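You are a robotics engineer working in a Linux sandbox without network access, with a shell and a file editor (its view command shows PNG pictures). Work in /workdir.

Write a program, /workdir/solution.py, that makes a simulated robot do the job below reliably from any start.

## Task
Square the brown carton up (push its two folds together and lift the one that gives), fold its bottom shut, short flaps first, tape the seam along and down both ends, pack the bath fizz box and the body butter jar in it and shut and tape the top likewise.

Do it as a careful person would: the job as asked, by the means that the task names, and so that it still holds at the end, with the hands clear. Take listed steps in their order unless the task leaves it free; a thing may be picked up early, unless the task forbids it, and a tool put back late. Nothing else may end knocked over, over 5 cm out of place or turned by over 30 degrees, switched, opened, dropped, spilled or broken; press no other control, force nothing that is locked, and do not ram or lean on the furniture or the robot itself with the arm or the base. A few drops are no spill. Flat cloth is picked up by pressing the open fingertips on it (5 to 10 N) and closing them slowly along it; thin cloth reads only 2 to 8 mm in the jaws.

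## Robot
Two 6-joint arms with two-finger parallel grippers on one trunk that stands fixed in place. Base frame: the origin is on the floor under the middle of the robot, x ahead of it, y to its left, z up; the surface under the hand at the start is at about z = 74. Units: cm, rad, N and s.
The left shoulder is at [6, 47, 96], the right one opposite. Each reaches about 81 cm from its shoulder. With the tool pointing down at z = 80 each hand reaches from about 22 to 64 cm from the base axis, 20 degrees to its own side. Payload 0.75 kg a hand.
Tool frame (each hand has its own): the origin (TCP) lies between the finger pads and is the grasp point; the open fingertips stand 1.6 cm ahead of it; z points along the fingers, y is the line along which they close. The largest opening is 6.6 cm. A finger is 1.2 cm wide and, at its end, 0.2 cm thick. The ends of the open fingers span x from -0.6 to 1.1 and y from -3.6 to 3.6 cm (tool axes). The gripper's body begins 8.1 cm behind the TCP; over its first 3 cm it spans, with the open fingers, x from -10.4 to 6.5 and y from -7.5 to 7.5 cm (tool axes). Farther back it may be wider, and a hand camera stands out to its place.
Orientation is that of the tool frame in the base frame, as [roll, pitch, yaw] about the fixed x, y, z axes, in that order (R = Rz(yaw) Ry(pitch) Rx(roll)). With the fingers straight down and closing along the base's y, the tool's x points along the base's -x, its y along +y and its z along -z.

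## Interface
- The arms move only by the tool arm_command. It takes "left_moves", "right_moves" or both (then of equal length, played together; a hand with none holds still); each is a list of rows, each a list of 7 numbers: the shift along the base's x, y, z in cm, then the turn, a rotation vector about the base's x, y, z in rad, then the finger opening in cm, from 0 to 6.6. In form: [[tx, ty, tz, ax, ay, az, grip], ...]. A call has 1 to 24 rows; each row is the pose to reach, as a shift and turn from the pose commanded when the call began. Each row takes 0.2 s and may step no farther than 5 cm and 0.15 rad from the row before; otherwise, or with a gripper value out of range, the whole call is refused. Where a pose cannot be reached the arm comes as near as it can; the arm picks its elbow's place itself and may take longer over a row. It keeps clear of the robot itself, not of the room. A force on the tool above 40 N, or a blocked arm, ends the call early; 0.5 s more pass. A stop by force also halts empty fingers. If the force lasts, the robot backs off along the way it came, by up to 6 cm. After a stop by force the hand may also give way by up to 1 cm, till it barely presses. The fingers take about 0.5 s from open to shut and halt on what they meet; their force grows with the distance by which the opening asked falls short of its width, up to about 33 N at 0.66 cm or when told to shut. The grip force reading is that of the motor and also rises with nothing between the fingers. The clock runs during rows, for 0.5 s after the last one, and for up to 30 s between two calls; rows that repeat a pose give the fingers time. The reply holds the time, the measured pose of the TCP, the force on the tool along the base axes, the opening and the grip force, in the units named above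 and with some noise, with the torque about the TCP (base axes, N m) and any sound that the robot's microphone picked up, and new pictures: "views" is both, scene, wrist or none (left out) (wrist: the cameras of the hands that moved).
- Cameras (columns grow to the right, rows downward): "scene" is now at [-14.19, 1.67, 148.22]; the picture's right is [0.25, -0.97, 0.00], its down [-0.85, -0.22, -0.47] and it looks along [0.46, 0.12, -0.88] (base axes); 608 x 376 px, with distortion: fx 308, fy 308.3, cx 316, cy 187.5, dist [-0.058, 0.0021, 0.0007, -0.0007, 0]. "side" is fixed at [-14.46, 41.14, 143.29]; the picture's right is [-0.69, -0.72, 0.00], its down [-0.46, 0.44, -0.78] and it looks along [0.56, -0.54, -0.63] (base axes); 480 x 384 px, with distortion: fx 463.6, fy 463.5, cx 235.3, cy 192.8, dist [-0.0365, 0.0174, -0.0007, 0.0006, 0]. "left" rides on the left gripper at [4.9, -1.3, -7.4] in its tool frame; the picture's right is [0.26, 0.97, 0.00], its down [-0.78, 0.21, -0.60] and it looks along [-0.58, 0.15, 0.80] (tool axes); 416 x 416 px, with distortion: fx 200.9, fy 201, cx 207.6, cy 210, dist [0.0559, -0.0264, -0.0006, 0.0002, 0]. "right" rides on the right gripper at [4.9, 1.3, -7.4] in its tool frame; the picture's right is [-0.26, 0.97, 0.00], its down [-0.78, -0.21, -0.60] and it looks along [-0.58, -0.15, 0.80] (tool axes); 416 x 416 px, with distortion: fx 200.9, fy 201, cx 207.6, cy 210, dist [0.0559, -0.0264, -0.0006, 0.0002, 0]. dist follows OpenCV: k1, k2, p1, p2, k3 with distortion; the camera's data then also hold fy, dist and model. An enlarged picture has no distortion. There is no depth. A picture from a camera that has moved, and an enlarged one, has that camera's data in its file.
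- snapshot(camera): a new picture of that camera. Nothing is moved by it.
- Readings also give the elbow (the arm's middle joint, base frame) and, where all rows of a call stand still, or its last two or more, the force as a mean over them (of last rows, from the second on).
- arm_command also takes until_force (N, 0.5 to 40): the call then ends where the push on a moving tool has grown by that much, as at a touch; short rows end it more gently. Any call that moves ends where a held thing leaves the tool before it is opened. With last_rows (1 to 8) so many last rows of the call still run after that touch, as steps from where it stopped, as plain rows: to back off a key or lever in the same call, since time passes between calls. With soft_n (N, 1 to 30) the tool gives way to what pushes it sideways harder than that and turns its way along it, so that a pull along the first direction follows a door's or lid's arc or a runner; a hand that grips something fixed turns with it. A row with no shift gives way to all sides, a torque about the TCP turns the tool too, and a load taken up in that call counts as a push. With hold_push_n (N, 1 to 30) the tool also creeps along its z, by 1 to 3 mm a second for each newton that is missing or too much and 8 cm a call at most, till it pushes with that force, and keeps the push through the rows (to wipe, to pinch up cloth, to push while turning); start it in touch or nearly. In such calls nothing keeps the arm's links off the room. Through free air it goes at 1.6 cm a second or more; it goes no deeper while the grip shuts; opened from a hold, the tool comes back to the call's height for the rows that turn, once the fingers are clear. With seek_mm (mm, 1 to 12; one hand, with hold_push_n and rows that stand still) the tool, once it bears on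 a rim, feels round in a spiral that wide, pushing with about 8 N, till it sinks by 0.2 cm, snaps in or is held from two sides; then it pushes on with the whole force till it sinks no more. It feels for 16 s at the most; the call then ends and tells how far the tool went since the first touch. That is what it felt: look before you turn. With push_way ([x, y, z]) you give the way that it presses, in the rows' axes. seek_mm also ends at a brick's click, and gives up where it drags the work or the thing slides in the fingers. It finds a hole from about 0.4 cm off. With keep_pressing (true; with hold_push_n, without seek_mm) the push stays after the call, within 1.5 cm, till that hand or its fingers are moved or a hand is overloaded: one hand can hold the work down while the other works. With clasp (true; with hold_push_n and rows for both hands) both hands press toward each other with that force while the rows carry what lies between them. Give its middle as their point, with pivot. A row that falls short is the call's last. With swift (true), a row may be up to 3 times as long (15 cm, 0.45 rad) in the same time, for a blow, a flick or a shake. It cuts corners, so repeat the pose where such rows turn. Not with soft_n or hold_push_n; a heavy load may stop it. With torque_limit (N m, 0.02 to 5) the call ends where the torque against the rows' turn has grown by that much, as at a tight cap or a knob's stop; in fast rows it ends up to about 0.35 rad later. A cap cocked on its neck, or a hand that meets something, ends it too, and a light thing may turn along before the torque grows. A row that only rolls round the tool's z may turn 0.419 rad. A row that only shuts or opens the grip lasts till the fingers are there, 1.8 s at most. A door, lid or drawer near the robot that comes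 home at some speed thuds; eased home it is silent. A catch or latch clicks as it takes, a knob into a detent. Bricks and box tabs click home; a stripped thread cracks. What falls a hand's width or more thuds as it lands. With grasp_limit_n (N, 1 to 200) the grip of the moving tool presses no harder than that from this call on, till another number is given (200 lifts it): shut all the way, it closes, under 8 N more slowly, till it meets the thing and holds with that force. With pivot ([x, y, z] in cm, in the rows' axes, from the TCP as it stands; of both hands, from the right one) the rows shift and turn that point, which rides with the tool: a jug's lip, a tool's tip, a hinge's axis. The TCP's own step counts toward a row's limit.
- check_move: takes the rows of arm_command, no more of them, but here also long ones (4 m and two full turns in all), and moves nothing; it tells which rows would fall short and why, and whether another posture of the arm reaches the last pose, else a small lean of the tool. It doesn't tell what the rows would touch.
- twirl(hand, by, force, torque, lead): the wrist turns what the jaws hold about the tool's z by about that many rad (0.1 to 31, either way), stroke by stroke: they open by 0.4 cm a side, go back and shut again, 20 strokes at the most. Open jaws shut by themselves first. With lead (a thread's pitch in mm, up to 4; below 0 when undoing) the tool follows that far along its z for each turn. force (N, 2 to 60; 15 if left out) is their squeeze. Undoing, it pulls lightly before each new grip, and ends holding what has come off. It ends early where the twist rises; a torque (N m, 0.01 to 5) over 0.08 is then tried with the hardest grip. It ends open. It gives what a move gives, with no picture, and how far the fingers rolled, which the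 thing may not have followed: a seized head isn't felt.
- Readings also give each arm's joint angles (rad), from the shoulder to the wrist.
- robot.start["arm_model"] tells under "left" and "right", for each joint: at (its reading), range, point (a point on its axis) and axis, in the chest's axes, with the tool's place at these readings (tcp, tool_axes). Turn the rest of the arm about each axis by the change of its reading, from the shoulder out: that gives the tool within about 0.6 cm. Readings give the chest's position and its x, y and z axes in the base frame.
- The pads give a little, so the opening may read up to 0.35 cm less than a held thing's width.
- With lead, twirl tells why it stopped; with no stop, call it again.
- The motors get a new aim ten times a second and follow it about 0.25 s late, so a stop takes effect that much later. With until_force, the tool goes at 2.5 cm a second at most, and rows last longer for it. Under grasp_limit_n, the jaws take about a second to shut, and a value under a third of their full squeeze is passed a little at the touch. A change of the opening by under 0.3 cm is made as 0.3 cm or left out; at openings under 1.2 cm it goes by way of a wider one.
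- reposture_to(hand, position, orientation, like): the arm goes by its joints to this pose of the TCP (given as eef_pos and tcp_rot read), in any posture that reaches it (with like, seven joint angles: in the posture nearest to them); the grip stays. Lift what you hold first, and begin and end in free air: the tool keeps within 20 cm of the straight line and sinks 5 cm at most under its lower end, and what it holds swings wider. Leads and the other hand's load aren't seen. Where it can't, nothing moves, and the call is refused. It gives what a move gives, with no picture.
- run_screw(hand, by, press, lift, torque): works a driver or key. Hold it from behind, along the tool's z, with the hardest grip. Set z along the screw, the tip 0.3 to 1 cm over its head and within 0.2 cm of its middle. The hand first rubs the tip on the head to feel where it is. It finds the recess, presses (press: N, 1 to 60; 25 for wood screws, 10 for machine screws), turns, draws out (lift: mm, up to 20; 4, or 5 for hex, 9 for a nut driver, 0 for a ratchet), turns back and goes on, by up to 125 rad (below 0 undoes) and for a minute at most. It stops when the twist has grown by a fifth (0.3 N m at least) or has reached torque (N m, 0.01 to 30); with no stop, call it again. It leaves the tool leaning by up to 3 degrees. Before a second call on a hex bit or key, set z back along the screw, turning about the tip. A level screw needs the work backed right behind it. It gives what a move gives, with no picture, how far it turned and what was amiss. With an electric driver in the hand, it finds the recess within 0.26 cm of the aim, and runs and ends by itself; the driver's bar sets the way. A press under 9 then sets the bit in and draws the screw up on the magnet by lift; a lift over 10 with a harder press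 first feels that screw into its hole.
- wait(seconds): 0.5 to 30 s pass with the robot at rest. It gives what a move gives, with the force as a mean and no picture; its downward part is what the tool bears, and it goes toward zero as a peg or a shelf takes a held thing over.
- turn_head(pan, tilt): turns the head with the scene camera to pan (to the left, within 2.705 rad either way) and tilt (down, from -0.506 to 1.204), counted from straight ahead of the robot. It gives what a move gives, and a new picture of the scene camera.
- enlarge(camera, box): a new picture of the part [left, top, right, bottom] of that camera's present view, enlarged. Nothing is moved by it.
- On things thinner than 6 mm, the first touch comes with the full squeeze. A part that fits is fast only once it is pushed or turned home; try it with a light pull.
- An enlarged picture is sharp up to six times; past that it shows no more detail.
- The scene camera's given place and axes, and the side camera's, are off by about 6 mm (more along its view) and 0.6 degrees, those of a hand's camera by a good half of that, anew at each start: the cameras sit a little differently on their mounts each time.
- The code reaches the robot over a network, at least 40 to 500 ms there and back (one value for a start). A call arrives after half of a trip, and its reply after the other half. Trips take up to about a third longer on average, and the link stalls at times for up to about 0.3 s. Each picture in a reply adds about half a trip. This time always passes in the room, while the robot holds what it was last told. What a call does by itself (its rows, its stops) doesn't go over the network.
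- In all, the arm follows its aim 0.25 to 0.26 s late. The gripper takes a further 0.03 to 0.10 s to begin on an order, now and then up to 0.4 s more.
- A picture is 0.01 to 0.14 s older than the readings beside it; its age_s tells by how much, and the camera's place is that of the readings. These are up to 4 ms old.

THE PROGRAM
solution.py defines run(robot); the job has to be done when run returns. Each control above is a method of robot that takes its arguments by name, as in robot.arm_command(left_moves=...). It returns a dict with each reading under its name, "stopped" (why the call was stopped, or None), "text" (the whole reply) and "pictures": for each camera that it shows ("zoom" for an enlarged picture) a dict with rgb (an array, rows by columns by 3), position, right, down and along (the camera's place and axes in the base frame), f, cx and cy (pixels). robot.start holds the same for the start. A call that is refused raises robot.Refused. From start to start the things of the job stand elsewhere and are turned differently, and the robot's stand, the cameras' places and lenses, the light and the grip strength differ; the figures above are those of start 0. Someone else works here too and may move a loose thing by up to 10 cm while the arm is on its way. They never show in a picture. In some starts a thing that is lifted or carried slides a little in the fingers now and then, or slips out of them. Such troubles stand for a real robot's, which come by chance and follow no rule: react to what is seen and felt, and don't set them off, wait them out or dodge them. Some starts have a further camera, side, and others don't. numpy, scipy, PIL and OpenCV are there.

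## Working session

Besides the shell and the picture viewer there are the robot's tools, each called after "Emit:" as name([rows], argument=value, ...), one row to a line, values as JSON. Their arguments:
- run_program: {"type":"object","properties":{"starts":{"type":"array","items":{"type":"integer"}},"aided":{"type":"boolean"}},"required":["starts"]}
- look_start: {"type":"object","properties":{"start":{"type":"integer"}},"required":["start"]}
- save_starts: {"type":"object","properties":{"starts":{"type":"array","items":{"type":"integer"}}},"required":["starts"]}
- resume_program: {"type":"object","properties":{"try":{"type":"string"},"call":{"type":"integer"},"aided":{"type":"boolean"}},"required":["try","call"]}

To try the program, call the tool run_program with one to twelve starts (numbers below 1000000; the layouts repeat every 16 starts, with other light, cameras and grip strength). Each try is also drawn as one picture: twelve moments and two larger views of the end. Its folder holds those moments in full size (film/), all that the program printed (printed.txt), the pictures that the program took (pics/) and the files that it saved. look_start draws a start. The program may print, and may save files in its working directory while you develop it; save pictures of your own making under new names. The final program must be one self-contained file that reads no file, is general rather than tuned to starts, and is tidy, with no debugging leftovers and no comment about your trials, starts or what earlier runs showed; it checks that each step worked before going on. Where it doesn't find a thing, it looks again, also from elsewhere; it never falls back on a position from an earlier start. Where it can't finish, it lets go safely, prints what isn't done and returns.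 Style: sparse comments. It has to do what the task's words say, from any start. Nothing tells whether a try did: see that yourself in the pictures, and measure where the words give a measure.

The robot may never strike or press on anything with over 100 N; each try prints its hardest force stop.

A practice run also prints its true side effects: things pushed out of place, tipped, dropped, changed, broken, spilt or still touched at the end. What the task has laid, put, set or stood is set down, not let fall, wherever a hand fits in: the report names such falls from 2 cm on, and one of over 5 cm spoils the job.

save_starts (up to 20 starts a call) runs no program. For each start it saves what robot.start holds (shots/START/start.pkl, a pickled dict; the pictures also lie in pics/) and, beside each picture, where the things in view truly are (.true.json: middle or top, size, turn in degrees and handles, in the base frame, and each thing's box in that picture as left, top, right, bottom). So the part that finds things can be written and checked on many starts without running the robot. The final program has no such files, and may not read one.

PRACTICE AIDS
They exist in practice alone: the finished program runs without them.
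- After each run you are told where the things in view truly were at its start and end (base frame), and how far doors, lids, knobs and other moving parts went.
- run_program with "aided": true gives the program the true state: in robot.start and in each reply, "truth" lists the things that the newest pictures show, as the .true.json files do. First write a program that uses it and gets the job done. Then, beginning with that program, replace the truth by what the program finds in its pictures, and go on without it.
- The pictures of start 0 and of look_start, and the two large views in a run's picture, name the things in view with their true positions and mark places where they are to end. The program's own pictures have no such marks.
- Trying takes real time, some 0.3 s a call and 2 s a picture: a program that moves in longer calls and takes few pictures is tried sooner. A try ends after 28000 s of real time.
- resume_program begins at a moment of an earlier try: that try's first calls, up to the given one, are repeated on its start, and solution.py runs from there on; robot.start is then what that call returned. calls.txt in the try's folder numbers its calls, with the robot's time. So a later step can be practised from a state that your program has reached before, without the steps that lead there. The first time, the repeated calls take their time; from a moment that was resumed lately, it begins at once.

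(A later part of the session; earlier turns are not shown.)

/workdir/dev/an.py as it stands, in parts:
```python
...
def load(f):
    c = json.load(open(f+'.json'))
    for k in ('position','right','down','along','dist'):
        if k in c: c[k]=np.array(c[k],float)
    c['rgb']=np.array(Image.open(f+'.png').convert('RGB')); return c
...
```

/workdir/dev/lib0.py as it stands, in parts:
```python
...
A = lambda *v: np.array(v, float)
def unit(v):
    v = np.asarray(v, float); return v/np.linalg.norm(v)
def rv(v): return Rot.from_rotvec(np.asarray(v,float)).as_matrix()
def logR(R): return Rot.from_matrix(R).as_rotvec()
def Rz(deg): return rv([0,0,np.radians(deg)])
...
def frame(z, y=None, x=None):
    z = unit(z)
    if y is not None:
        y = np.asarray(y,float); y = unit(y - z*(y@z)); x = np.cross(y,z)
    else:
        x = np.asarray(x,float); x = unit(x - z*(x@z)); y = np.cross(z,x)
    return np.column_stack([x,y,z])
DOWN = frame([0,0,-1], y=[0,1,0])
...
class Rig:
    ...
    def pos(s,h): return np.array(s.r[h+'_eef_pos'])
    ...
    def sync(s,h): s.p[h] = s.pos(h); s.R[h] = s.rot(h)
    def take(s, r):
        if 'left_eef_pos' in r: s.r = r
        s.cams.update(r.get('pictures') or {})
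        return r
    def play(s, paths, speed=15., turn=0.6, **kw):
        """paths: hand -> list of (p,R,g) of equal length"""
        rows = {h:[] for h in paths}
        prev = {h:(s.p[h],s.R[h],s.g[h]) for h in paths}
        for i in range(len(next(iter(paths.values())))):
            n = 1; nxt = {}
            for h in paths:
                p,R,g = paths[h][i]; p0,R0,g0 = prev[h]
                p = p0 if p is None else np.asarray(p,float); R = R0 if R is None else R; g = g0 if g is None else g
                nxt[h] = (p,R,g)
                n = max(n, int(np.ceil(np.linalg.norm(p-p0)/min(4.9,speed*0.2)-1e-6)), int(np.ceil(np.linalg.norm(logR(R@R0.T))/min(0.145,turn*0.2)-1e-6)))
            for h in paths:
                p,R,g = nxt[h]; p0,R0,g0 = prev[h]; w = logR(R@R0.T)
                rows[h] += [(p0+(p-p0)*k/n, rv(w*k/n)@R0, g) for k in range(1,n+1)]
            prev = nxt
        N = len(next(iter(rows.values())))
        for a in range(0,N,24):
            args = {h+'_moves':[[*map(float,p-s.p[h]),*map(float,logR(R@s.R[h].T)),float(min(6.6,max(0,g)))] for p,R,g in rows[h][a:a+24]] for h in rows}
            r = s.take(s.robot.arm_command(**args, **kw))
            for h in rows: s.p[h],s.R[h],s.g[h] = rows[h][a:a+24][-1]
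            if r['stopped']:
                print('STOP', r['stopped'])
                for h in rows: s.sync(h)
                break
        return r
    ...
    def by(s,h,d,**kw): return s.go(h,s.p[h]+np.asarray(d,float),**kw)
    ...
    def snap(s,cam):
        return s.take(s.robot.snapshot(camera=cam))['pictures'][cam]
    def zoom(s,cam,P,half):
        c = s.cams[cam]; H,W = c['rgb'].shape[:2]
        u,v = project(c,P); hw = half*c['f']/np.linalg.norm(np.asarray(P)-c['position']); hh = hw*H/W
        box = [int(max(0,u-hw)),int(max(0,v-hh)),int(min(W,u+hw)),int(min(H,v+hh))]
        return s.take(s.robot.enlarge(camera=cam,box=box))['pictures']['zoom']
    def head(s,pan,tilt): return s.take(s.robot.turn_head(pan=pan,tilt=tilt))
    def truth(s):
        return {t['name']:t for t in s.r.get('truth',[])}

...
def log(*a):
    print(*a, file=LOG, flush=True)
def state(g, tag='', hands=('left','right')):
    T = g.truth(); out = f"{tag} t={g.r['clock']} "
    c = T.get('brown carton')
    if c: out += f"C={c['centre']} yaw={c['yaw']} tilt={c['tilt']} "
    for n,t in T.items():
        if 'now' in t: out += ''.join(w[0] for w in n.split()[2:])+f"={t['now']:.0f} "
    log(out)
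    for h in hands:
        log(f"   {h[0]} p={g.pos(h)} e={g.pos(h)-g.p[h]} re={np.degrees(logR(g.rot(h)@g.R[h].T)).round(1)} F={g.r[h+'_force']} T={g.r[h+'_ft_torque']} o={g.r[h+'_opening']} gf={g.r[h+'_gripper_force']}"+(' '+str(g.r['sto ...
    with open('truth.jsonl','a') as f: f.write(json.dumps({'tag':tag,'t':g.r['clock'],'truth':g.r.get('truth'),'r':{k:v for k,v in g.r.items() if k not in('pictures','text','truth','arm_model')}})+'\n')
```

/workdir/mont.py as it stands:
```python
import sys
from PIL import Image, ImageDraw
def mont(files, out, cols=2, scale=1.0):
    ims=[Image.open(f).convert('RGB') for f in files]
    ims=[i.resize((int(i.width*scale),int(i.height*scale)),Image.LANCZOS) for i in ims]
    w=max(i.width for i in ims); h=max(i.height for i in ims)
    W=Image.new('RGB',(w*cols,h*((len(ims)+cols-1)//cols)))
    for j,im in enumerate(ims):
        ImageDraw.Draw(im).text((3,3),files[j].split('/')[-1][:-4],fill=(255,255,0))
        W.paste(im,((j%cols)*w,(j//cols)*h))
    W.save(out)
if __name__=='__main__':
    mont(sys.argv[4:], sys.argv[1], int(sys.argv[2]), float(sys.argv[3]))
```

View /workdir/pics/m.png

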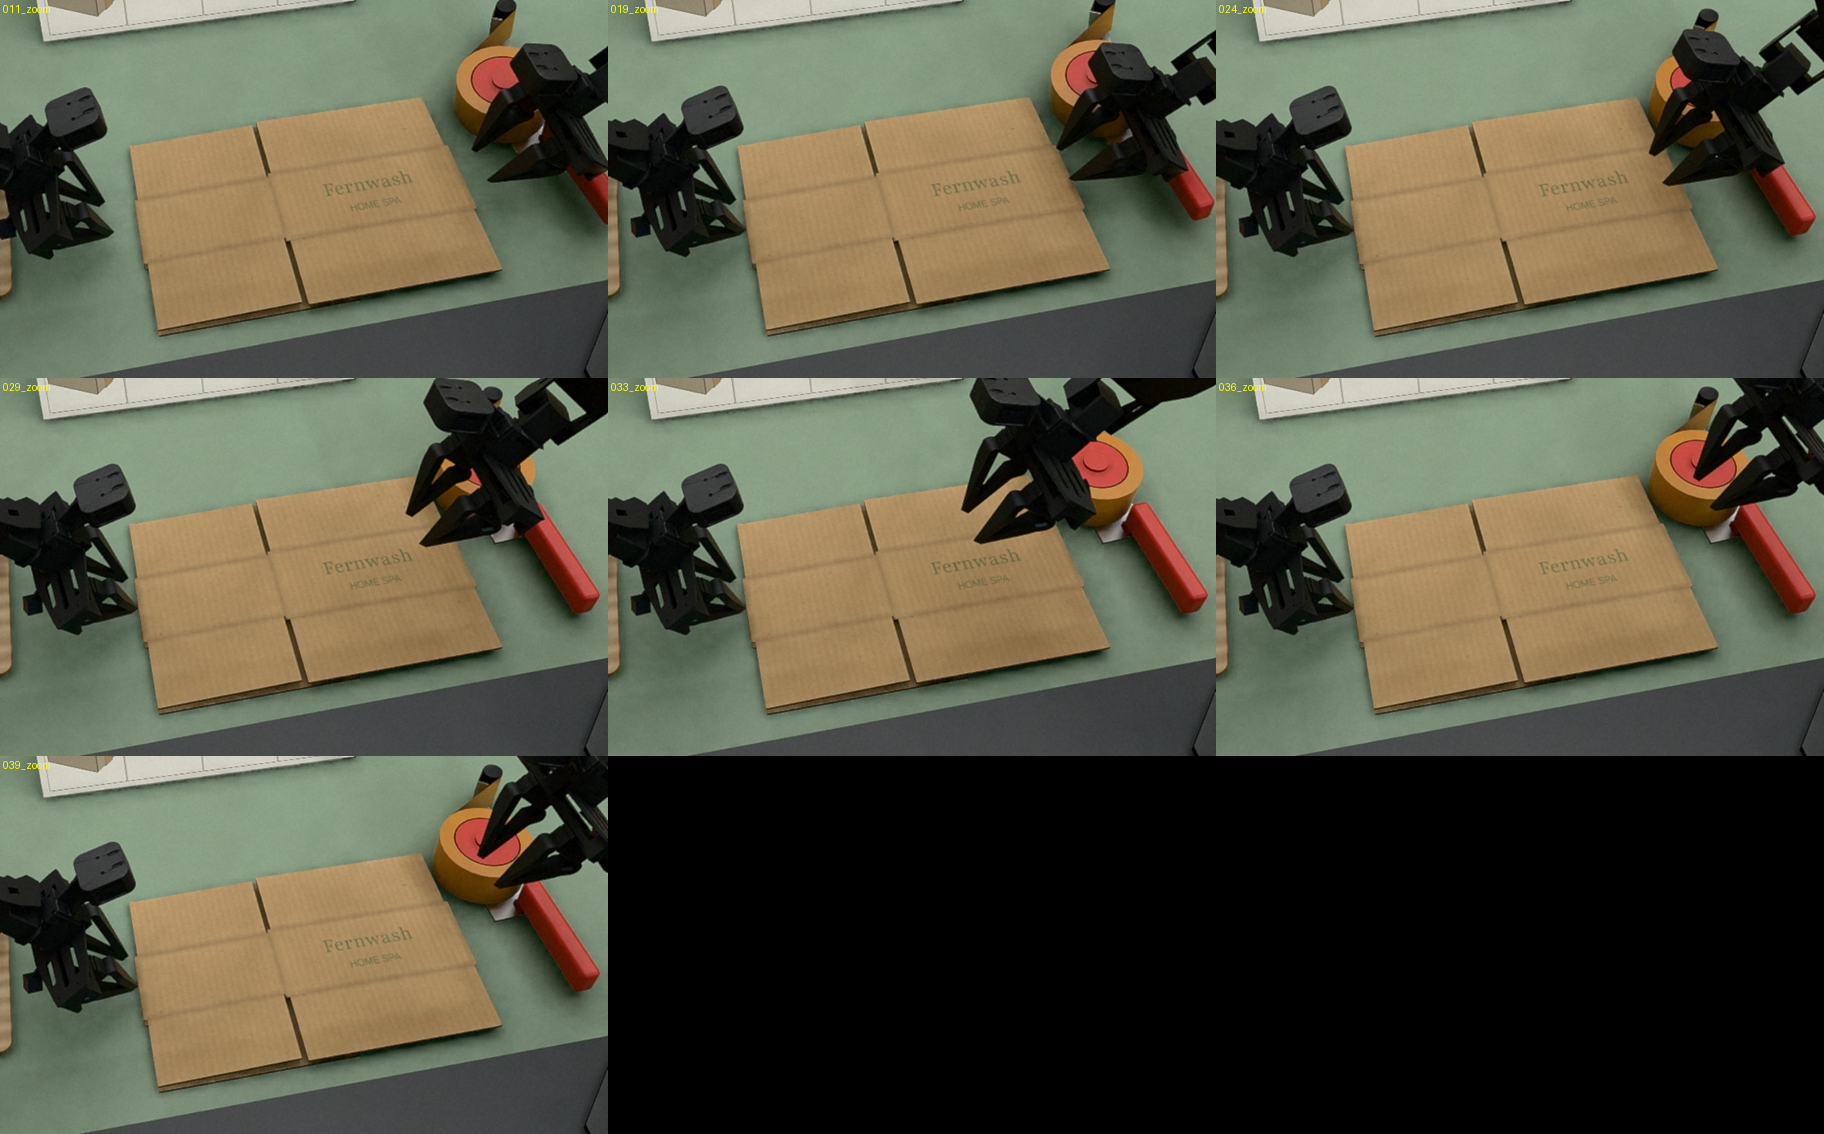

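```bash
cd /workdir; python3 - <<'EOF'
s=open('dev/lib0.py').read()
a=s.index('def state(g')
s=s[:a]+'''def state(g, tag='', hands=('left','right')):
    T = g.truth(); out = f"{tag} t={g.r['clock']:.0f} "
    c = T.get('brown carton')
    if c: out += f"C={c['centre']} y{c['yaw']:.0f} t{c['tilt']} ".replace(', ',',')
    for n in sorted(T):
        t = T[n]
        if 'now' in t and (abs(t['now'])>0.5 or 'wall' in n): out += ''.join(w[0] for w in n.split()[2:])+f"={t['now']:.0f} "
    f = lambda v,d=1: ','.join(f'{x:.{d}f}' for x in v)
    for h in hands:
        out += f"| {h[0]} {f(g.pos(h))} e={f(g.pos(h)-g.p[h])} F={f(g.r[h+'_force'],0)} "
    log(out+(' STOP' if g.r['stopped'] else ''))
    with open('truth.jsonl','a') as fo: fo.write(json.dumps({'tag':tag,'t':g.r['clock'],'truth':g.r.get('truth'),'cmd':{h:[g.p[h].tolist(),g.R[h].tolist()] for h in g.p},'r':{k:v for k,v in g.r.items() if k not in('pictures','text','truth','arm_model')}})+'\\n')
'''
s=s.replace("print('STOP', r['stopped'])","log('STOP', r['stopped'][:90])")
open('dev/lib0.py','w').write(s)
EOF
cat > dev/e2.py <<'EOF'
def run(robot):
    g = Rig(robot)
    g.head(-0.1,0.85)
    g.play({'right':[([36.4,-22,85],DOWN,6.6),([36.4,-22,78],DOWN,6.6)]}); state(g,'above',['right'])
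    g.play({'right':[([36.4,-22,75],None,None)]},speed=2,until_force=8); state(g,'touch',['right'])
    g.play({'right':[(None,None,None)]*5},hold_push_n=6); state(g,'hold',['right']); log(g.r['text'][:300])
    g.sync('right')
    g.play({'right':[(g.p['right']+A(4,7,0),None,None)]},speed=5,hold_push_n=6); state(g,'drag',['right'])
    g.sync('right')
    g.by('right',[0,0,10]); g.snap('scene'); state(g,'up',['right'])
    c = A(*g.truth()['brown carton']['centre']); yaw=g.truth()['brown carton']['yaw']
    Q = Rz(yaw+90); W = lambda *v: A(c[0],c[1],0)+Q@A(*v)
    tl, tr = 10, 30
    zl = Q@A(0,-np.sin(np.radians(tl)),-np.cos(np.radians(tl))); zr = Q@A(0,np.sin(np.radians(tr)),-np.cos(np.radians(tr)))
    RL = frame(zl, x=Q@[0,1,0]); RR = frame(zr, x=Q@[0,-1,0])
    def tip(h,*P): return W(*P)-1.6*(zl if h=='left' else zr)
    g.play({'left':[(tip('left',0,13,90),RL,4),(tip('left',0,13,76),RL,4)],'right':[(tip('right',0,-28,90),RR,4),(tip('right',0,-28,76),RR,4)]})
    state(g,'above')
    for z in (74.5,74,73.5,73):
        g.play({'left':[(tip('left',0,13,z),RL,4)],'right':[(tip('right',0,-28,z),RR,4)]},speed=3); state(g,f'z{z}')
    for k in range(1,7):
        g.play({'left':[(tip('left',0,13-0.4*k,73.5),RL,4)],'right':[(tip('right',0,-28+0.5*k,73.5),RR,4)]},speed=3); state(g,f'push{k}')
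    g.zoom('scene',W(0,-5,78),32)
    for a in (5,10,20,30,45,60,75,90):
        t=np.radians(a); r=13.5
        P=[0,-10.5-r*np.cos(t)-1.0*np.sin(t),74.2+r*np.sin(t)-1.0*np.cos(t)]
        g.play({'right':[(tip('right',*P),RR,4)]},speed=4); state(g,f'arc{a}')
        if a in (20,60,90): g.zoom('scene',W(0,-5,78),32)
    g.play({'right':[(tip('right',0,-25,90),RR,4)]},speed=4); state(g,'off')
    g.zoom('scene',W(0,-5,78),32)
    g.take(robot.wait(seconds=10)); state(g,'10s')
EOF
cat dev/lib0.py dev/e2.py > solution.py
cat > last.sh <<'EOF'
#!/bin/bash
# usage: last.sh cols scale [glob]
R=$(ls -d /workdir/runs/* | tail -1); echo $R; cat $R/log.txt 2>/dev/null | tail -${N:-60}
python3 /workdir/mont.py /workdir/pics/m.png ${1:-3} ${2:-1} $(ls $R/pics/*${3:-zoom}.png | tail -${M:-12})
EOF
chmod +x last.sh
```

```text
(no output)
```

Emit:
run_program(starts=[3], aided=true)

```text
start 3: the program ran to its end; ended at 57 s after 33 calls; force stops 7, the hardest at 47 N; side effects: none; picture: runs/005_start3/film.png
truly, at the start (base frame, cm): brown carton middle [36.4, -13.0, 74.2], turned -90.0 degrees; bath fizz box middle [44.8, 18.5, 77.4], turned -87.0 degrees; brown carton inside top [32.7, -13.0, 81.8], turned -90.0 degrees; body butter jar middle [35.7, 18.5, 77.6], turned -90.0 degrees; order board middle [40.0, 18.5, 74.4], turned -90.0 degrees; brown carton left bottom flap middle [28.7, -10.0, 74.8], turned to 0.0 degrees (shut 90.0, open 0.0); brown carton left wall middle [36.4, -10.0, 74.8], turned to 2.0 degrees (shut 90.0, open 0.0); brown carton front bottom flap middle [28.3, -13.0, 74.2], turned to 0.0 degrees (shut 90.0, open 0.0); brown carton left top flap middle [44.2, -10.0, 74.8], turned to 0.0 degrees (shut 90.0,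 open 0.0); brown carton back wall middle [36.4, -28.0, 75.1], turned to 178.0 degrees (shut 90.0, open 0.0); brown carton back bottom flap middle [28.3, -28.0, 75.1], turned to 0.0 degrees (shut 90.0, open 0.0); brown carton front top flap middle [44.6, -13.0, 74.2], turned to 0.0 degrees (shut 90.0, open 0.0); brown carton back top flap middle [44.6, -28.0, 75.1], turned to 0.0 degrees (shut 90.0, open 0.0); red tape gun middle [41.0, -48.0, 76.9], turned 10.0 degrees
truly, at the end (base frame, cm): brown carton middle [42.8, -3.2, 74.2], turned -90.0 degrees; bath fizz box middle [44.8, 18.5, 77.4], turned -87.0 degrees; brown carton inside top [39.1, -3.2, 81.8], turned -90.0 degrees; body butter jar middle [35.7, 18.5, 77.6], turned -90.0 degrees; brown carton left wall middle [42.8, -0.1, 74.8], turned to 2.0 degrees (shut 90.0, open 0.0); brown carton left top flap middle [50.5, -0.1, 74.8], turned to 0.1 degrees (shut 90.0, open 0.0); brown carton left bottom flap middle [35.0, -0.2, 74.8], turned to 0.1 degrees (shut 90.0, open 0.0); order board middle [40.0, 18.5, 74.4], turned -90.0 degrees; brown carton front top flap middle [50.9, -3.1, 74.2], turned to 0.1 degrees (shut 90.0, open 0.0); brown carton front bottom flap middle [34.6, -3.2, 74.2], turned to 0.0 degrees (shut 90.0, open 0.0); brown carton right wall middle [42.9, -21.2, 74.4], turned to 2.0 degrees (shut 90.0, open 0.0); brown carton right bottom flap middle [35.1, -21.2, 74.4], turned to -0.0 degrees (shut 90.0, open 0.0); red tape gun middle [41.0, -48.0, 76.9], turned 10.0 degrees; brown carton back wall middle [42.8, -18.1, 75.1], turned to 178.0 degrees (shut 90.0, open 0.0); brown carton back bottom flap middle [34.7, -18.2, 75.1], turned to 0.4 degrees (shut 90.0, open 0.0); brown carton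 right top flap middle [50.6, -21.1, 74.4], turned to -0.0 degrees (shut 90.0, open 0.0)
truly, parts that move: brown carton left bottom flap turns from 90 (shut) to 0 (open) degrees: 0 at the start, 0 to 0.1 on the way, 0.1 at the end; brown carton left wall turns from 90 (shut) to 0 (open) degrees: 2 at the start, 2 to 2.1 on the way, 2 at the end; brown carton front bottom flap turns from 90 (shut) to 0 (open) degrees: 0 at the start, 0 to 0 on the way, 0 at the end; brown carton left top flap turns from 90 (shut) to 0 (open) degrees: 0 at the start, 0 to 0.1 on the way, 0.1 at the end; brown carton back wall turns from 90 (shut) to 0 (open) degrees: 178 at the start, 178 to 178 on the way, 178 at the end; brown carton back bottom flap turns from 90 (shut) to 0 (open) degrees: 0 at the start, 0 to 0.4 on the way, 0.4 at the end; brown carton front top flap turns from 90 (shut) to 0 (open) degrees: 0 at the start, 0 to 0.1 on the way, 0.1 at the end; brown carton back top flap turns from 90 (shut) to 0 (open) degrees: 0 at the start, 0 to 0.4 on the way, 0.4 at the end
```

```bash
/workdir/last.sh 3 0.8
```

```text
/workdir/runs/005_start3
above t=4 C=[36.4,-13.0,74.2] y-90 t0 bw=178 lw=2 | r 36.4,-21.9,78.9 e=0.0,0.1,0.9 F=2,3,5 
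STOP stopped in row 8 (right hand): the force on the tool changed by as much as was asked; the 
touch t=6 C=[36.5,-12.9,74.2] y-90 t0 bw=178 lw=2 | r 36.5,-22.0,76.9 e=0.0,0.0,0.0 F=-2,-2,1  STOP
hold t=8 C=[36.6,-12.9,74.2] y-90 t0 bw=178 lw=2 | r 36.5,-21.9,76.8 e=0.1,0.1,-0.1 F=-6,-6,16 
clock: 8.2
left_eef_pos: [32.18, 14.81, 101.48]
left_tcp_rot: [3.133, -0.005, 3.142]
left_force: [3.3, -4.1, 3.1]
left_mean force: [3.44, -3.56, 3.02]
left_ft_torque: [0.28, 0.22, 0.0]
left_opening: 6.6
left_gripper_force: 0.1
left_joint angles: [0.888, 0.201, 0.0, 1.461, 0.0, 1.489, 0.887]
left_elb
drag t=11 C=[40.6,-6.5,74.2] y-90 t0 bw=178 lw=2 | r 40.6,-15.1,76.9 e=0.1,-0.2,0.1 F=-12,-12,12 
up t=12 C=[40.6,-6.5,74.2] y-90 t0 bw=178 lw=2 | r 40.2,-15.3,84.1 e=-0.4,-0.2,-2.8 F=-2,-2,-7 
above t=17 C=[40.6,-6.5,74.2] y-90 t0 bw=178 lw=2 | l 40.5,6.9,78.3 e=-0.1,0.1,0.7 F=3,-2,4 | r 40.8,-34.8,77.4 e=0.1,0.5,0.0 F=4,1,4 
z74.5 t=18 C=[40.6,-6.5,74.2] y-90 t0 bw=178 lw=2 | l 40.4,6.9,76.7 e=-0.2,0.2,0.6 F=-1,0,4 | r 40.7,-34.8,75.8 e=0.1,0.5,-0.1 F=1,-1,8 
z74 t=19 C=[40.6,-6.5,74.2] y-90 t0 bw=178 lw=2 | l 40.4,6.9,76.2 e=-0.2,0.1,0.6 F=1,-2,4 | r 40.8,-34.8,75.8 e=0.1,0.5,0.4 F=-4,-5,20 
z73.5 t=20 C=[40.6,-6.5,74.2] y-90 t0 bw=178 lw=2 | l 40.4,6.9,75.7 e=-0.2,0.1,0.6 F=2,-3,4 | r 40.8,-34.8,75.8 e=0.2,0.5,0.9 F=-13,-7,30 
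STOP stopped in row 1 (right hand): the force on the tool passed its limit at 41 N (the reading
z73 t=21 C=[40.6,-6.5,74.2] y-90 t0 bw=178 lw=2 | l 40.4,7.0,75.4 e=0.0,0.0,0.0 F=-2,3,5 | r 40.7,-34.9,75.8 e=0.0,0.0,0.0 F=-3,-2,7  STOP
push1 t=22 C=[40.6,-6.5,74.2] y-90 t0 bw=178 lw=2 | l 40.6,6.5,75.5 e=0.0,0.2,0.5 F=-8,10,4 | r 40.8,-34.9,75.8 e=0.2,-0.1,0.9 F=-5,-7,23 
push2 t=23 C=[40.6,-6.5,74.2] y-90 t0 bw=178 lw=2 | l 40.7,6.0,75.7 e=0.1,0.0,0.6 F=-10,12,4 | r 40.9,-34.8,75.8 e=0.3,-0.5,0.9 F=-10,-16,28 
STOP stopped in row 1 (right hand): the force on the tool passed its limit at 47 N (the reading
push3 t=24 C=[40.6,-6.5,74.2] y-90 t0 bw=178 lw=2 | l 40.8,5.6,75.7 e=0.0,0.0,0.0 F=-1,2,-1 | r 40.8,-34.8,75.8 e=0.0,0.0,0.0 F=-2,-3,5  STOP
STOP stopped in row 3 (right hand): the force on the tool passed its limit at 47 N (the reading
push4 t=26 C=[40.6,-6.5,74.2] y-90 t0 bw=178 lw=2 | l 40.8,5.3,75.8 e=0.0,0.0,0.0 F=-2,1,-1 | r 40.9,-34.7,75.8 e=0.0,0.0,0.0 F=2,0,-1  STOP
STOP stopped in row 4 (right hand): the force on the tool passed its limit at 44 N (the reading
push5 t=27 C=[40.6,-6.5,74.2] y-90 t0 bw=178 lw=2 | l 40.8,4.9,75.8 e=0.0,0.0,0.0 F=-3,3,-0 | r 41.1,-34.5,75.8 e=0.0,0.0,0.0 F=1,-0,0  STOP
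STOP stopped in row 5 (right hand): the force on the tool passed its limit at 40 N (the reading
push6 t=30 C=[40.6,-6.5,74.2] y-90 t0 bw=178 lw=2 | l 40.8,4.4,75.8 e=0.0,0.0,0.0 F=-4,2,-0 | r 41.3,-34.3,75.8 e=0.0,0.0,0.0 F=3,0,0  STOP
arc5 t=31 C=[40.6,-5.7,74.2] y-92 t0 bw=178 lw=2 | l 41.1,4.8,75.8 e=0.3,0.3,0.0 F=-2,6,4 | r 40.7,-32.4,75.8 e=0.1,-1.1,0.0 F=-6,-12,6 
arc10 t=32 C=[40.6,-5.7,74.2] y-92 t0 bw=178 lw=2 | l 41.1,4.8,75.8 e=0.3,0.4,0.0 F=-2,5,6 | r 40.2,-32.4,75.9 e=-0.4,-1.1,-1.0 F=-4,-9,-6 
arc20 t=34 C=[40.7,-5.7,74.8] y-92 t3 bw=178 lw=2 | l 41.1,4.8,75.8 e=0.3,0.4,-0.0 F=-2,7,7 | r 40.3,-32.1,78.1 e=-0.3,-1.3,-1.2 F=-0,-11,-8 
arc30 t=35 C=[40.7,-5.5,75.4] y-92 t7 bw=178 lw=2 | l 41.2,4.9,75.8 e=0.3,0.5,0.0 F=-2,7,6 | r 40.4,-31.8,80.2 e=-0.2,-1.8,-1.3 F=-2,-17,-7 
arc45 t=37 C=[41.2,-4.8,76.2] y-92 t11 bw=178 lw=2 | l 41.6,5.5,75.8 e=0.8,1.1,0.0 F=-0,11,10 | r 41.0,-30.6,83.1 e=0.4,-2.6,-1.3 F=-3,-25,-5 
arc60 t=38 C=[41.6,-4.3,76.9] y-90 t15 bw=178 lw=2 | l 41.9,5.8,75.9 e=1.1,1.4,0.1 F=1,13,11 | r 41.9,-29.7,85.4 e=1.3,-4.3,-1.4 F=-2,-36,-1 
STOP stopped in row 3 (right hand): the force on the tool passed its limit at 40 N (the reading
arc75 t=40 C=[41.9,-4.1,77.0] y-89 t16 bw=178 lw=2 | l 42.0,6.0,75.9 e=1.2,1.5,0.1 F=-3,4,2 | r 42.6,-29.6,85.9 e=0.0,0.0,0.0 F=7,0,2  STOP
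STOP stopped in row 12 (right hand): the force on the tool passed its limit at 40 N (the readin
arc90 t=43 C=[42.8,-2.6,77.3] y-90 t17 bw=178 lw=2 | l 43.0,7.3,76.0 e=2.2,2.9,0.2 F=-4,5,3 | r 43.3,-27.8,87.0 e=0.0,0.0,0.0 F=7,-0,2  STOP
off t=46 C=[42.8,-3.2,74.2] y-90 t0 bw=178 lw=2 | l 43.0,7.3,76.0 e=2.2,2.9,0.2 F=-3,3,1 | r 40.7,-32.1,90.8 e=0.1,0.2,-0.6 F=11,3,-4 
10s t=56 C=[42.8,-3.2,74.2] y-90 t0 bw=178 lw=2 | l 43.0,7.3,76.0 e=2.2,2.9,0.2 F=-3,3,1 | r 40.7,-32.1,90.8 e=0.1,0.2,-0.6 F=11,3,-4 
```

View /workdir/pics/m.png

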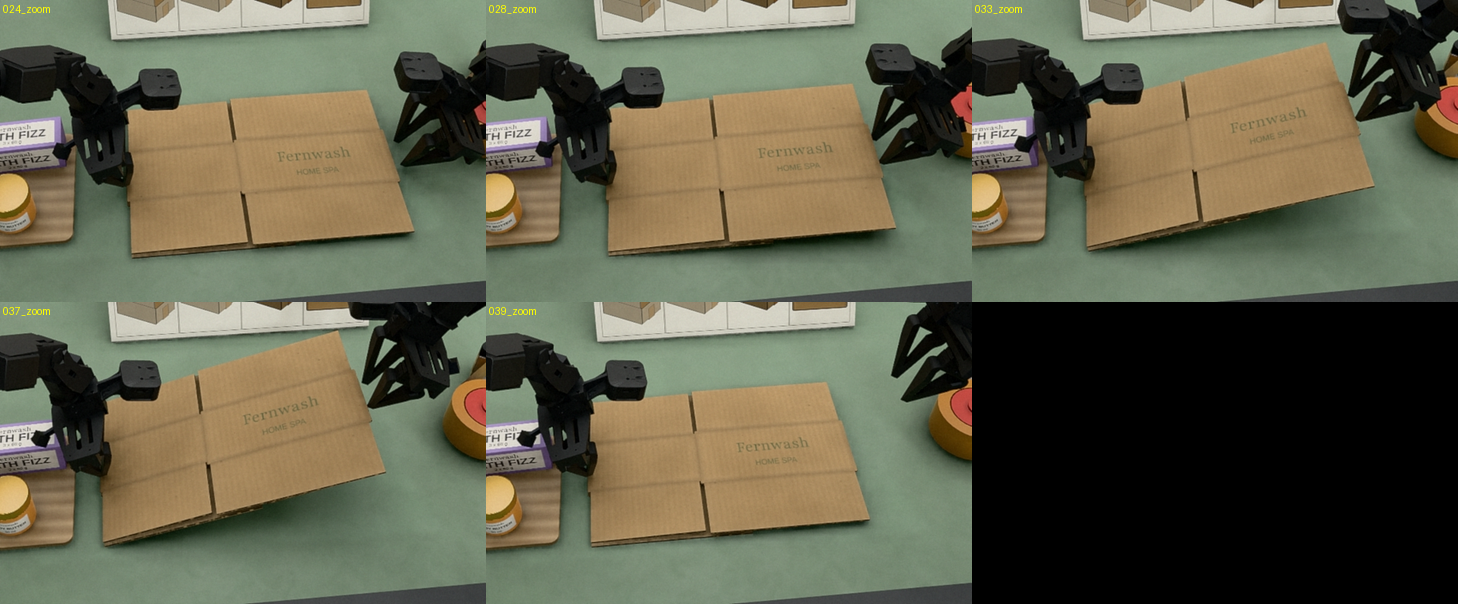

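```bash
cd /workdir; ls . dev runs; cat > dev/kin.py <<'EOF'
class Chain:
    """Kinematics of one arm from the start's arm_model; joints without the dummy one."""
    def __init__(s, start, h):
        m = start['arm_model'][h]; keep = [i for i,a in enumerate(m['axis']) if np.any(a)]
        s.keep = keep
        c = np.array(start['chest position'],float)
        s.q0 = np.array(m['at'])[keep]; s.lim = np.array(m['range'])[keep]
        s.pt = np.array(m['point'])[keep]+c; s.ax = np.array([unit(m['axis'][i]) for i in keep])
        s.tcp = np.array(m['tcp'])+c; s.R0 = Rot.from_matrix(np.array(m['tool_axes']).T).as_matrix()
    def fk(s, q):
        R = np.eye(3); t = np.zeros(3); pts = []; axs = []
        for a,p,d in zip(s.ax, s.pt, q-s.q0):
            pts.append(R@p+t); axs.append(R@a)
            M = cv2.Rodrigues(a*d)[0]; t = t+R@(p-M@p); R = R@M
        P = R@s.tcp+t; pts = np.array(pts); axs = np.array(axs)
        return P, R@s.R0, np.vstack([np.cross(axs,P-pts).T, axs.T]), pts
    def ik(s, p, R, q, n=30):
        q = np.array(q,float); w = A(1,1,1,20,20,20)
        for _ in range(n):
            P,Q,J,_ = s.fk(q); e = np.r_[p-P, logR(R@Q.T)]*w
            if e@e < 1e-6: break
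            J = J*w[:,None]; d = np.linalg.solve(J.T@J+0.05*np.eye(6), J.T@e)
            q = np.clip(q+d*min(1,0.4/np.abs(d).max()), s.lim[:,0], s.lim[:,1])
        return q, float(np.sqrt(e@e))
EOF
python3 - <<'EOF'
import sys; sys.path.insert(0,'/workdir/dev')
from an import *
exec(open('/workdir/dev/kin.py').read())
st=pickle.load(open('shots/3/start.pkl','rb'))
np.set_printoptions(precision=3)
for h in ('left','right'):
    ch=Chain(st,h)
    for l in list(open('runs/005_start3/truth.jsonl'))[:16]:
        d=json.loads(l); r=d['r']; q=np.delete(r[h+'_joint angles'],2)
        P,R,J,_=ch.fk(q)
        qc,e=ch.ik(np.array(d['cmd'][h][0]),np.array(d['cmd'][h][1]),q)
        Jm=J.copy(); Jm[:3]/=100
        tau=Jm.T@np.r_[r[h+'_force'],r[h+'_ft_torque']]
        if not r['stopped'] and (h=='right' or d['t']>15): print(h[0],d['tag'],'fk',(P-r[h+'_eef_pos']).round(2),'dq mrad',((q-qc)*1000).round(0),'tau',tau.round(2))
EOF
```

```text
.:
dev
last.sh
mont.py
pics
runs
shots
solution.py
start0

dev:
an.py
e1.py
e2.py
lib0.py

runs:
002_start0
003_start0
004_start3
005_start3
l above fk [-0.02  0.01 -0.07] dq mrad [ -6. -10.  -6.  17.  33. -16.] tau [-0.57 -2.54 -1.99 -0.09 -0.39 -0.04]
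l z74.5 fk [-0.01 -0.02 -0.01] dq mrad [ -6.  -8.  -6.  18.  32. -21.] tau [ 0.5  -1.63 -0.37  0.15  0.54 -0.03]
l z74 fk [-0.01 -0.01 -0.02] dq mrad [ -6.  -9.  -5.  19.  32. -20.] tau [ 0.38 -2.38 -1.58  0.13 -0.12 -0.05]
l z73.5 fk [-0.02  0.02 -0.02] dq mrad [ -6. -11.  -3.  19.  30. -20.] tau [ 0.12 -2.66 -2.07  0.12 -0.39 -0.03]
l push1 fk [-0.02 -0.    0.03] dq mrad [ -2. -14.  10.   1.   2.   1.] tau [ 0.1   1.08  4.11 -0.13  2.82  0.03]
l push2 fk [ 0.02  0.05 -0.04] dq mrad [ -3. -18.  14.  -1.  -8.   1.] tau [ 0.01  1.    4.39 -0.14  2.68  0.03]
r above fk [ 0.02  0.   -0.01] dq mrad [  0. -28.  11.   1.  -1.  -0.] tau [ 0.39 -2.19 -2.22  0.14 -0.5   0.  ]
r hold fk [0.   0.03 0.01] dq mrad [ 1.  1.  0. -1. -7.  2.] tau [-0.09 -3.86  1.18 -0.08  2.26  0.01]
r drag fk [-0.03  0.   -0.03] dq mrad [-4. -5.  9. -3. -8.  2.] tau [-0.02 -2.26  3.86 -0.01  3.35  0.02]
r up fk [-0.02  0.02  0.01] dq mrad [  4.  57.   3.   0. -14.   1.] tau [-0.06  3.39  2.67 -0.12  0.36 -0.06]
r above fk [-0.03  0.03  0.01] dq mrad [ 13.   7. -14.  -7.  10.  14.] tau [ 0.07 -2.01 -2.19  0.54 -0.04 -0.05]
r z74.5 fk [-0.05  0.01 -0.04] dq mrad [ 13.   8. -11.  -4.   6.  13.] tau [-0.42 -2.82 -1.38  0.28  0.46 -0.03]
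r z74 fk [ 0.05  0.   -0.02] dq mrad [  9.  -4. -11.  -5.  15.  13.] tau [-1.38 -6.38 -1.35  0.19  1.31 -0.04]
r z73.5 fk [ 0.03  0.04 -0.03] dq mrad [  8. -17.  -9. -10.  23.  18.] tau [-1.02 -8.16  0.91 -0.13  3.01  0.  ]
r push1 fk [-0.06  0.02 -0.07] dq mrad [ -8. -18.  -3.  -8.  26.  -3.] tau [-1.77 -6.91 -1.06  0.02  1.65 -0.09]
r push2 fk [ 0.02 -0.02 -0.02] dq mrad [-21. -21.  -2. -13.  24.  -4.] tau [-4.34 -7.75  0.54 -0.78  1.64  0.04]
```

```bash
cd /workdir; cat > dev/e3.py <<'EOF'
def run(robot):
    g = Rig(robot); rng = np.random.default_rng(0)
    for h,p in (('left',[40,8,92]),('right',[40,-25,92])):
        r = g.take(robot.reposture_to(hand=h, position=p, orientation=[np.pi,0,np.pi])); g.p[h]=A(*p); g.R[h]=DOWN
        state(g,'rp')
    log(r['text'][-400:])
    base = {'left':A(40,8,92),'right':A(40,-25,92)}
    for k in range(36):
        s = [3,3,0.6][k%3]
        if k%3<2:
            tg = {h:[(base[h]+rng.uniform(-1,1,3)*A(7,5,5), rv(rng.uniform(-1,1,3)*0.3)@DOWN,None)] for h in base}
        else:
            tg = {h:[(g.p[h]+rng.uniform(-1,1,3)*s, g.R[h],None)] for h in base}
        g.play(tg, speed=[15,5,3][k%3], views='wrist' if k%6==1 else None) if k%6==1 else g.play(tg, speed=[15,5,3][k%3])
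        state(g,f'm{k}')
        if k%6==0: g.take(robot.wait(seconds=2)); state(g,f'w{k}')
EOF
cat dev/lib0.py dev/e3.py > solution.py
```

```text
(no output)
```

Emit:
run_program(starts=[3])

```text
start 3: the program ran to its end; ended at 83 s after 44 calls; force stops 0; side effects: none; picture: runs/006_start3/film.png
truly, at the start (base frame, cm): brown carton middle [36.4, -13.0, 74.2], turned -90.0 degrees; bath fizz box middle [44.8, 18.5, 77.4], turned -87.0 degrees; brown carton inside top [32.7, -13.0, 81.8], turned -90.0 degrees; body butter jar middle [35.7, 18.5, 77.6], turned -90.0 degrees; order board middle [40.0, 18.5, 74.4], turned -90.0 degrees; brown carton left bottom flap middle [28.7, -10.0, 74.8], turned to 0.0 degrees (shut 90.0, open 0.0); brown carton left wall middle [36.4, -10.0, 74.8], turned to 2.0 degrees (shut 90.0, open 0.0); brown carton front bottom flap middle [28.3, -13.0, 74.2], turned to 0.0 degrees (shut 90.0, open 0.0); brown carton left top flap middle [44.2, -10.0, 74.8], turned to 0.0 degrees (shut 90.0, open 0.0); brown carton back wall middle [36.4, -28.0, 75.1], turned to 178.0 degrees (shut 90.0, open 0.0); brown carton back bottom flap middle [28.3, -28.0, 75.1], turned to 0.0 degrees (shut 90.0, open 0.0); brown carton front top flap middle [44.6, -13.0, 74.2], turned to 0.0 degrees (shut 90.0, open 0.0); brown carton back top flap middle [44.6, -28.0, 75.1], turned to 0.0 degrees (shut 90.0, open 0.0); red tape gun middle [41.0, -48.0, 76.9], turned 10.0 degrees
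truly, at the end (base frame, cm): brown carton middle [36.4, -13.0, 74.2], turned -90.0 degrees; bath fizz box middle [44.8, 18.5, 77.4], turned -87.0 degrees; brown carton inside top [32.7, -13.0, 81.8], turned -90.0 degrees; body butter jar middle [35.7, 18.5, 77.6], turned -90.0 degrees; order board middle [40.0, 18.5, 74.4], turned -90.0 degrees; brown carton back wall middle [36.4, -28.0, 75.1], turned to 178.0 degrees (shut 90.0, open 0.0); brown carton back top flap middle [44.6, -28.0, 75.1], turned to 0.0 degrees (shut 90.0, open 0.0); brown carton front top flap middle [44.6, -13.0, 74.2], turned to 0.0 degrees (shut 90.0, open 0.0); brown carton left wall middle [36.4, -10.0, 74.8], turned to 2.0 degrees (shut 90.0, open 0.0); brown carton left top flap middle [44.2, -10.0, 74.8], turned to 0.0 degrees (shut 90.0, open 0.0); brown carton back bottom flap middle [28.3, -28.0, 75.1], turned to 0.0 degrees (shut 90.0, open 0.0); brown carton front bottom flap middle [28.3, -13.0, 74.2], turned to 0.0 degrees (shut 90.0, open 0.0); brown carton left bottom flap middle [28.7, -10.0, 74.8], turned to 0.0 degrees (shut 90.0, open 0.0); red tape gun middle [41.0, -48.0, 76.9], turned 10.0 degrees; carton leaflet middle [77.0, -15.0, 87.3], turned -90.0 degrees
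truly, parts that move: brown carton left bottom flap turns from 90 (shut) to 0 (open) degrees: 0 at the start, 0 to 0 on the way, 0 at the end; brown carton left wall turns from 90 (shut) to 0 (open) degrees: 2 at the start, 2 to 2 on the way, 2 at the end; brown carton front bottom flap turns from 90 (shut) to 0 (open) degrees: 0 at the start, 0 to 0 on the way, 0 at the end; brown carton left top flap turns from 90 (shut) to 0 (open) degrees: 0 at the start, 0 to 0 on the way, 0 at the end; brown carton back wall turns from 90 (shut) to 0 (open) degrees: 178 at the start, 178 to 178 on the way, 178 at the end; brown carton back bottom flap turns from 90 (shut) to 0 (open) degrees: 0 at the start, 0 to 0 on the way, 0 at the end; brown carton front top flap turns from 90 (shut) to 0 (open) degrees: 0 at the start, 0 to 0 on the way, 0 at the end; brown carton back top flap turns from 90 (shut) to 0 (open) degrees: 0 at the start, 0 to 0 on the way, 0 at the end
```

```bash
cd /workdir; python3 - <<'EOF'
import sys,glob; sys.path.insert(0,'/workdir/dev')
from an import *
import matplotlib
EOF
python3 - <<'EOF'
import sys,glob; sys.path.insert(0,'/workdir/dev')
from an import *
exec(open('/workdir/dev/kin.py').read())
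st=pickle.load(open('shots/3/start.pkl','rb'))
run=sorted(glob.glob('runs/*'))[-1]
for h in ('right','left'):
    ch=Chain(st,h); pq=None; D=[]
    for l in list(open(run+'/truth.jsonl'))[1:]:
        d=json.loads(l); r=d['r']; q=np.delete(r[h+'_joint angles'],2)
        P,R,J,_=ch.fk(q)
        qc,e=ch.ik(np.array(d['cmd'][h][0]),np.array(d['cmd'][h][1]),q)
        Jm=J.copy(); Jm[:3]/=100
        tf=Jm[:3].T@r[h+'_force']; tt=Jm[3:].T@r[h+'_ft_torque']
        if pq is not None:
            D.append(np.r_[(qc-pq)*1000,(q-qc)*1000,tf,tt])
            if h=='right' and len(D)<16: print(d['tag'],'mv',((qc-pq)*1000).round(0),'dq',((q-qc)*1000).round(0))
        pq=qc
    D=np.array(D)
    for j in range(6):
        big=np.abs(D[:,j])>50
        up=D[big&(D[:,j]>0),6+j]; dn=D[big&(D[:,j]<0),6+j]
        X=np.c_[D[:,12+j],D[:,18+j],np.ones(len(D))]; c,res,_,_=np.linalg.lstsq(X,D[:,6+j],rcond=None)
        print(h,j,'up %.1f±%.1f dn %.1f±%.1f'%(up.mean(),up.std(),dn.mean(),dn.std()),'fit',c,'rms %.1f'%np.sqrt(res[0]/len(D)))
EOF
```

```text
m0 mv [-121.   74.  -90.  344.   44.   54.] dq [ 4.  6. 12. -5. -3. -2.]
w0 mv [ 0. -0.  0. -0. -0.  0.] dq [ 4.  6. 12. -4. -3. -2.]
m1 mv [ 210.   45.  105. -474.   39.    0.] dq [-8.  6. -5.  8. -7. -6.]
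m2 mv [ -4.  14. -29.  -0.  15.  -6.] dq [-2.  2. 16.  6. -8. -3.]
m3 mv [  12.  -54. -252.   95.  178.  161.] dq [-2. 42. 17. -3. -5. -4.]
m4 mv [ 30. -21. 106.  97.  94. 173.] dq [ 0. 42. -6. -6. -6. -4.]
m5 mv [-11.   8.   7.  -3. -14. -11.] dq [ 6. 33. -3. -1.  4.  4.]
m6 mv [ 105.   61.   32. -198. -151. -367.] dq [-2.  2. -2.  5.  3.  4.]
w6 mv [-0. -0.  0. -0. -0.  0.] dq [ 0.  2.  0.  1. -0.  2.]
m7 mv [-304.   24. -197.  145.  -20. -261.] dq [ 4.  6. 12. -4.  1.  3.]
m8 mv [-14.   6. -19.  -0.  13. -14.] dq [ 5.  7. 10. -4.  2.  3.]
m9 mv [ 201. -316.  432.  143. -271.  475.] dq [  1.  41. -10.  -6.   6.  -2.]
m10 mv [  84.  225. -198. -218.  414.  289.] dq [ -3.   0.  17.   3. -10.  -6.]
m11 mv [ 15.   3.  13.   5. -16.  15.] dq [-3. -0.  2. -4. -1. -5.]
m12 mv [-281.  149. -108.  -29. -239. -588.] dq [ 3.  0. 23. -1. -1.  6.]
right 0 up -3.1±2.4 dn 3.5±2.1 fit [ 3.44  6.61 -0.04] rms 3.4
right 1 up 1.9±2.0 dn 42.6±2.3 fit [ 2.54 22.44 17.58] rms 17.6
right 2 up -5.7±2.5 dn 17.6±4.0 fit [2.59 3.32 4.5 ] rms 4.0
right 3 up -5.5±2.3 dn 5.0±2.6 fit [-2.66 36.03 -0.13] rms 2.8
right 4 up -7.2±3.2 dn 6.2±3.9 fit [-0.38 15.91 -0.61] rms 4.1
right 5 up -3.9±1.7 dn 2.4±4.2 fit [1398.44   22.77   -1.27] rms 3.6
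left 0 up -1.8±2.2 dn 1.6±2.3 fit [ 0.99 12.5  -0.01] rms 2.5
left 1 up -34.1±58.0 dn 21.2±6.3 fit [-2.07  3.03  2.72] rms 41.5
left 2 up 73.1±27.3 dn 135.7±128.5 fit [  8.95  48.31 101.95] rms 75.3
left 3 up -3.5±4.4 dn 6.8±5.5 fit [ 0.85 52.94  1.9 ] rms 5.4
left 4 up -86.3±60.0 dn -53.9±20.2 fit [ -2.76   6.11 -66.93] rms 40.4
left 5 up 19.7±9.1 dn 17.5±10.8 fit [-3116.07    22.15    17.65] rms 11.9Traceback (most recent call last):
  File "<stdin>", line 3, in <module>
ModuleNotFoundError: No module named 'matplotlib'
```

```bash
cd /workdir; head -c 2600 runs/006_start3/log.txt; python3 - <<'EOF'
import json
for l in list(open('/workdir/runs/006_start3/truth.jsonl'))[:6]:
    d=json.loads(l); print(d['r']['left_joint angles'], d['r']['left_tcp_rot'])
EOF
```

```text
rp t=1 | l 39.5,8.3,91.4 e=-0.5,0.3,-0.6 F=-11,12,0 | r 32.3,-14.5,104.9 e=0.0,0.0,0.0 F=-2,-2,-2 
rp t=3 | l 39.6,8.2,91.3 e=-0.4,0.2,-0.7 F=-10,11,-0 | r 39.9,-24.9,92.0 e=-0.1,0.1,0.0 F=2,2,6 
1, -24.87, 92.04]
right_tcp_rot: [-3.14, -0.003, 3.138]
right_force: [1.8, 1.5, 6.5]
right_ft_torque: [-0.11, 0.23, -0.04]
right_opening: 6.6
right_gripper_force: 0.1
right_joint angles: [0.578, 0.241, 0.0, 1.73, 0.002, 1.176, 0.579]
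right_elbow: [16.8, -39.88, 123.7]
chest position: [-0.0, 0.01, 95.98]
chest axes: [[1.0, 0.0, 0.0], [0.0, 1.0, 0.0], [0.0, 0.0, 1.0]]
head pan, tilt: [-0.161, 1.096]
m0 t=4 | l 41.9,5.7,87.2 e=-0.1,0.0,-0.3 F=2,-3,4 | r 41.1,-22.8,91.9 e=-0.4,-0.1,-0.5 F=-13,-5,-2 
w0 t=7 | l 41.9,5.8,87.0 e=-0.1,0.1,-0.4 F=-2,1,3 | r 41.1,-22.8,91.9 e=-0.4,-0.0,-0.5 F=-12,-6,-1 
m1 t=9 | l 44.8,3.6,93.3 e=-0.2,0.3,-1.0 F=-3,3,1 | r 37.5,-25.8,87.2 e=0.3,0.0,-0.1 F=2,2,4 
m2 t=10 | l 44.6,3.8,93.1 e=-0.6,0.6,-1.8 F=-6,5,1 | r 37.4,-25.8,87.0 e=-0.4,-0.2,-0.4 F=-11,-9,-0 
m3 t=12 | l 41.7,7.9,84.7 e=-0.9,1.0,-3.7 F=16,-18,-2 | r 39.6,-21.5,94.1 e=-0.2,-0.4,-2.3 F=-1,-1,-8 
m4 t=14 | l 40.6,7.2,87.3 e=-0.7,0.8,-3.6 F=4,-4,-6 | r 34.4,-21.6,93.4 e=0.2,0.0,-1.5 F=12,10,-1 
m5 t=15 | l 40.4,6.9,87.4 e=-0.7,1.0,-3.4 F=-3,4,-6 | r 34.4,-21.9,93.2 e=-0.1,0.1,-1.1 F=10,9,2 
m6 t=17 | l 37.9,6.0,84.5 e=-0.7,1.0,-3.4 F=11,-16,-3 | r 35.8,-20.6,90.7 e=-0.0,0.0,0.0 F=2,3,5 
w6 t=19 | l 37.9,6.0,84.6 e=-0.8,1.0,-3.3 F=12,-17,-2 | r 35.8,-20.6,90.6 e=-0.0,0.0,-0.1 F=1,2,5 
m7 t=22 | l 38.5,13.1,89.0 e=-0.7,0.5,-3.0 F=12,-12,-2 | r 45.9,-25.5,94.0 e=-0.4,-0.1,-0.6 F=-14,-7,-4 
m8 t=24 | l 38.5,13.3,89.3 e=-0.6,0.5,-3.0 F=12,-12,-4 | r 46.5,-25.9,94.3 e=-0.4,0.0,-0.6 F=-16,-6,-4 
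m9 t=26 | l 45.4,13.2,85.6 e=-0.6,0.5,-1.5 F=-21,16,-1 | r 35.3,-20.2,94.5 e=0.2,0.1,-1.4 F=12,9,0 
m10 t=27 | l 43.5,13.0,86.4 e=-0.7,0.8,-3.3 F=14,-13,-2 | r 33.4,-22.9,92.7 e=-0.2,-0.3,-0.4 F=-10,-9,-2 
m11 t=28 | l 43.5,13.1,86.6 e=-1.0,0.8,-3.6 F=-1,0,-7 | r 33.2,-22.4,92.6 e=0.1,-0.2,-0.0 F=1,1,5 
m12 t=30 | l 37.3,8.0,93.2 e=-0.5,0.7,-3.4 F=1,-3,-6 | r 44.8,-28.0,87.8 e=-0.6,-0.3,-0.5 F=-13,-6,-0 
w12 t=33 | l 37.3,8.0,93.3 e=-0.6,0.7,-3.3 F=3,-3,-5 | r 44.9,-28.0,87.7 e=-0.5,-0.3,-0.5 F=-12,-6,1 
m13 t=35 | l 43.6,9.2,88.4 e=-0.8,0.6,-1.5 F=-17,14,-2 | r 46.1,-26.3,92.0 e=-0.4,-0.0,-0.6 F=-16,-7,-3 
m14 t=37 | l 43.6,9.6,87.6 e=-0.7,0.5,-1.7 F=7,-7,4 | r 46.5,-26.4,92.4 e=-0.4,0.1,-0.5 F=-16,-6,-4 
m15 t=38 | l 32.6,7.7,84.7 e=-0.5,1.0,-3.0 F=8,-15,-4 | r 46.2,-28.6,93.8 e=-0.0,0.1,-1.9 F=15,9,1 
m16 t=41 | l 39.2,13.1,91.8 e=-0.6,0.4,-3.0 F=8,-8,-5 | r 45.1,-25.1,88.7 e=-0.2,-0.2,[0.857, 0.616, 0.0, 1.145, -0.002, 1.403, 0.853] [3.124, -0.014, 3.14]
[0.857, 0.62, 0.0, 1.141, -0.002, 1.403, 0.853] [3.124, -0.014, 3.14]
[0.738, 0.705, 0.0, 1.169, 0.347, 1.199, 0.871] [-2.887, -0.22, -2.92]
[0.738, 0.705, 0.0, 1.173, 0.351, 1.194, 0.871] [-2.887, -0.221, -2.918]
[0.742, 1.077, 0.0, 0.241, 0.305, 1.831, 0.862] [-2.945, -0.22, -3.119]
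[0.744, 1.079, 0.0, 0.248, 0.304, 1.84, 0.866] [-2.956, -0.229, -3.117]
```

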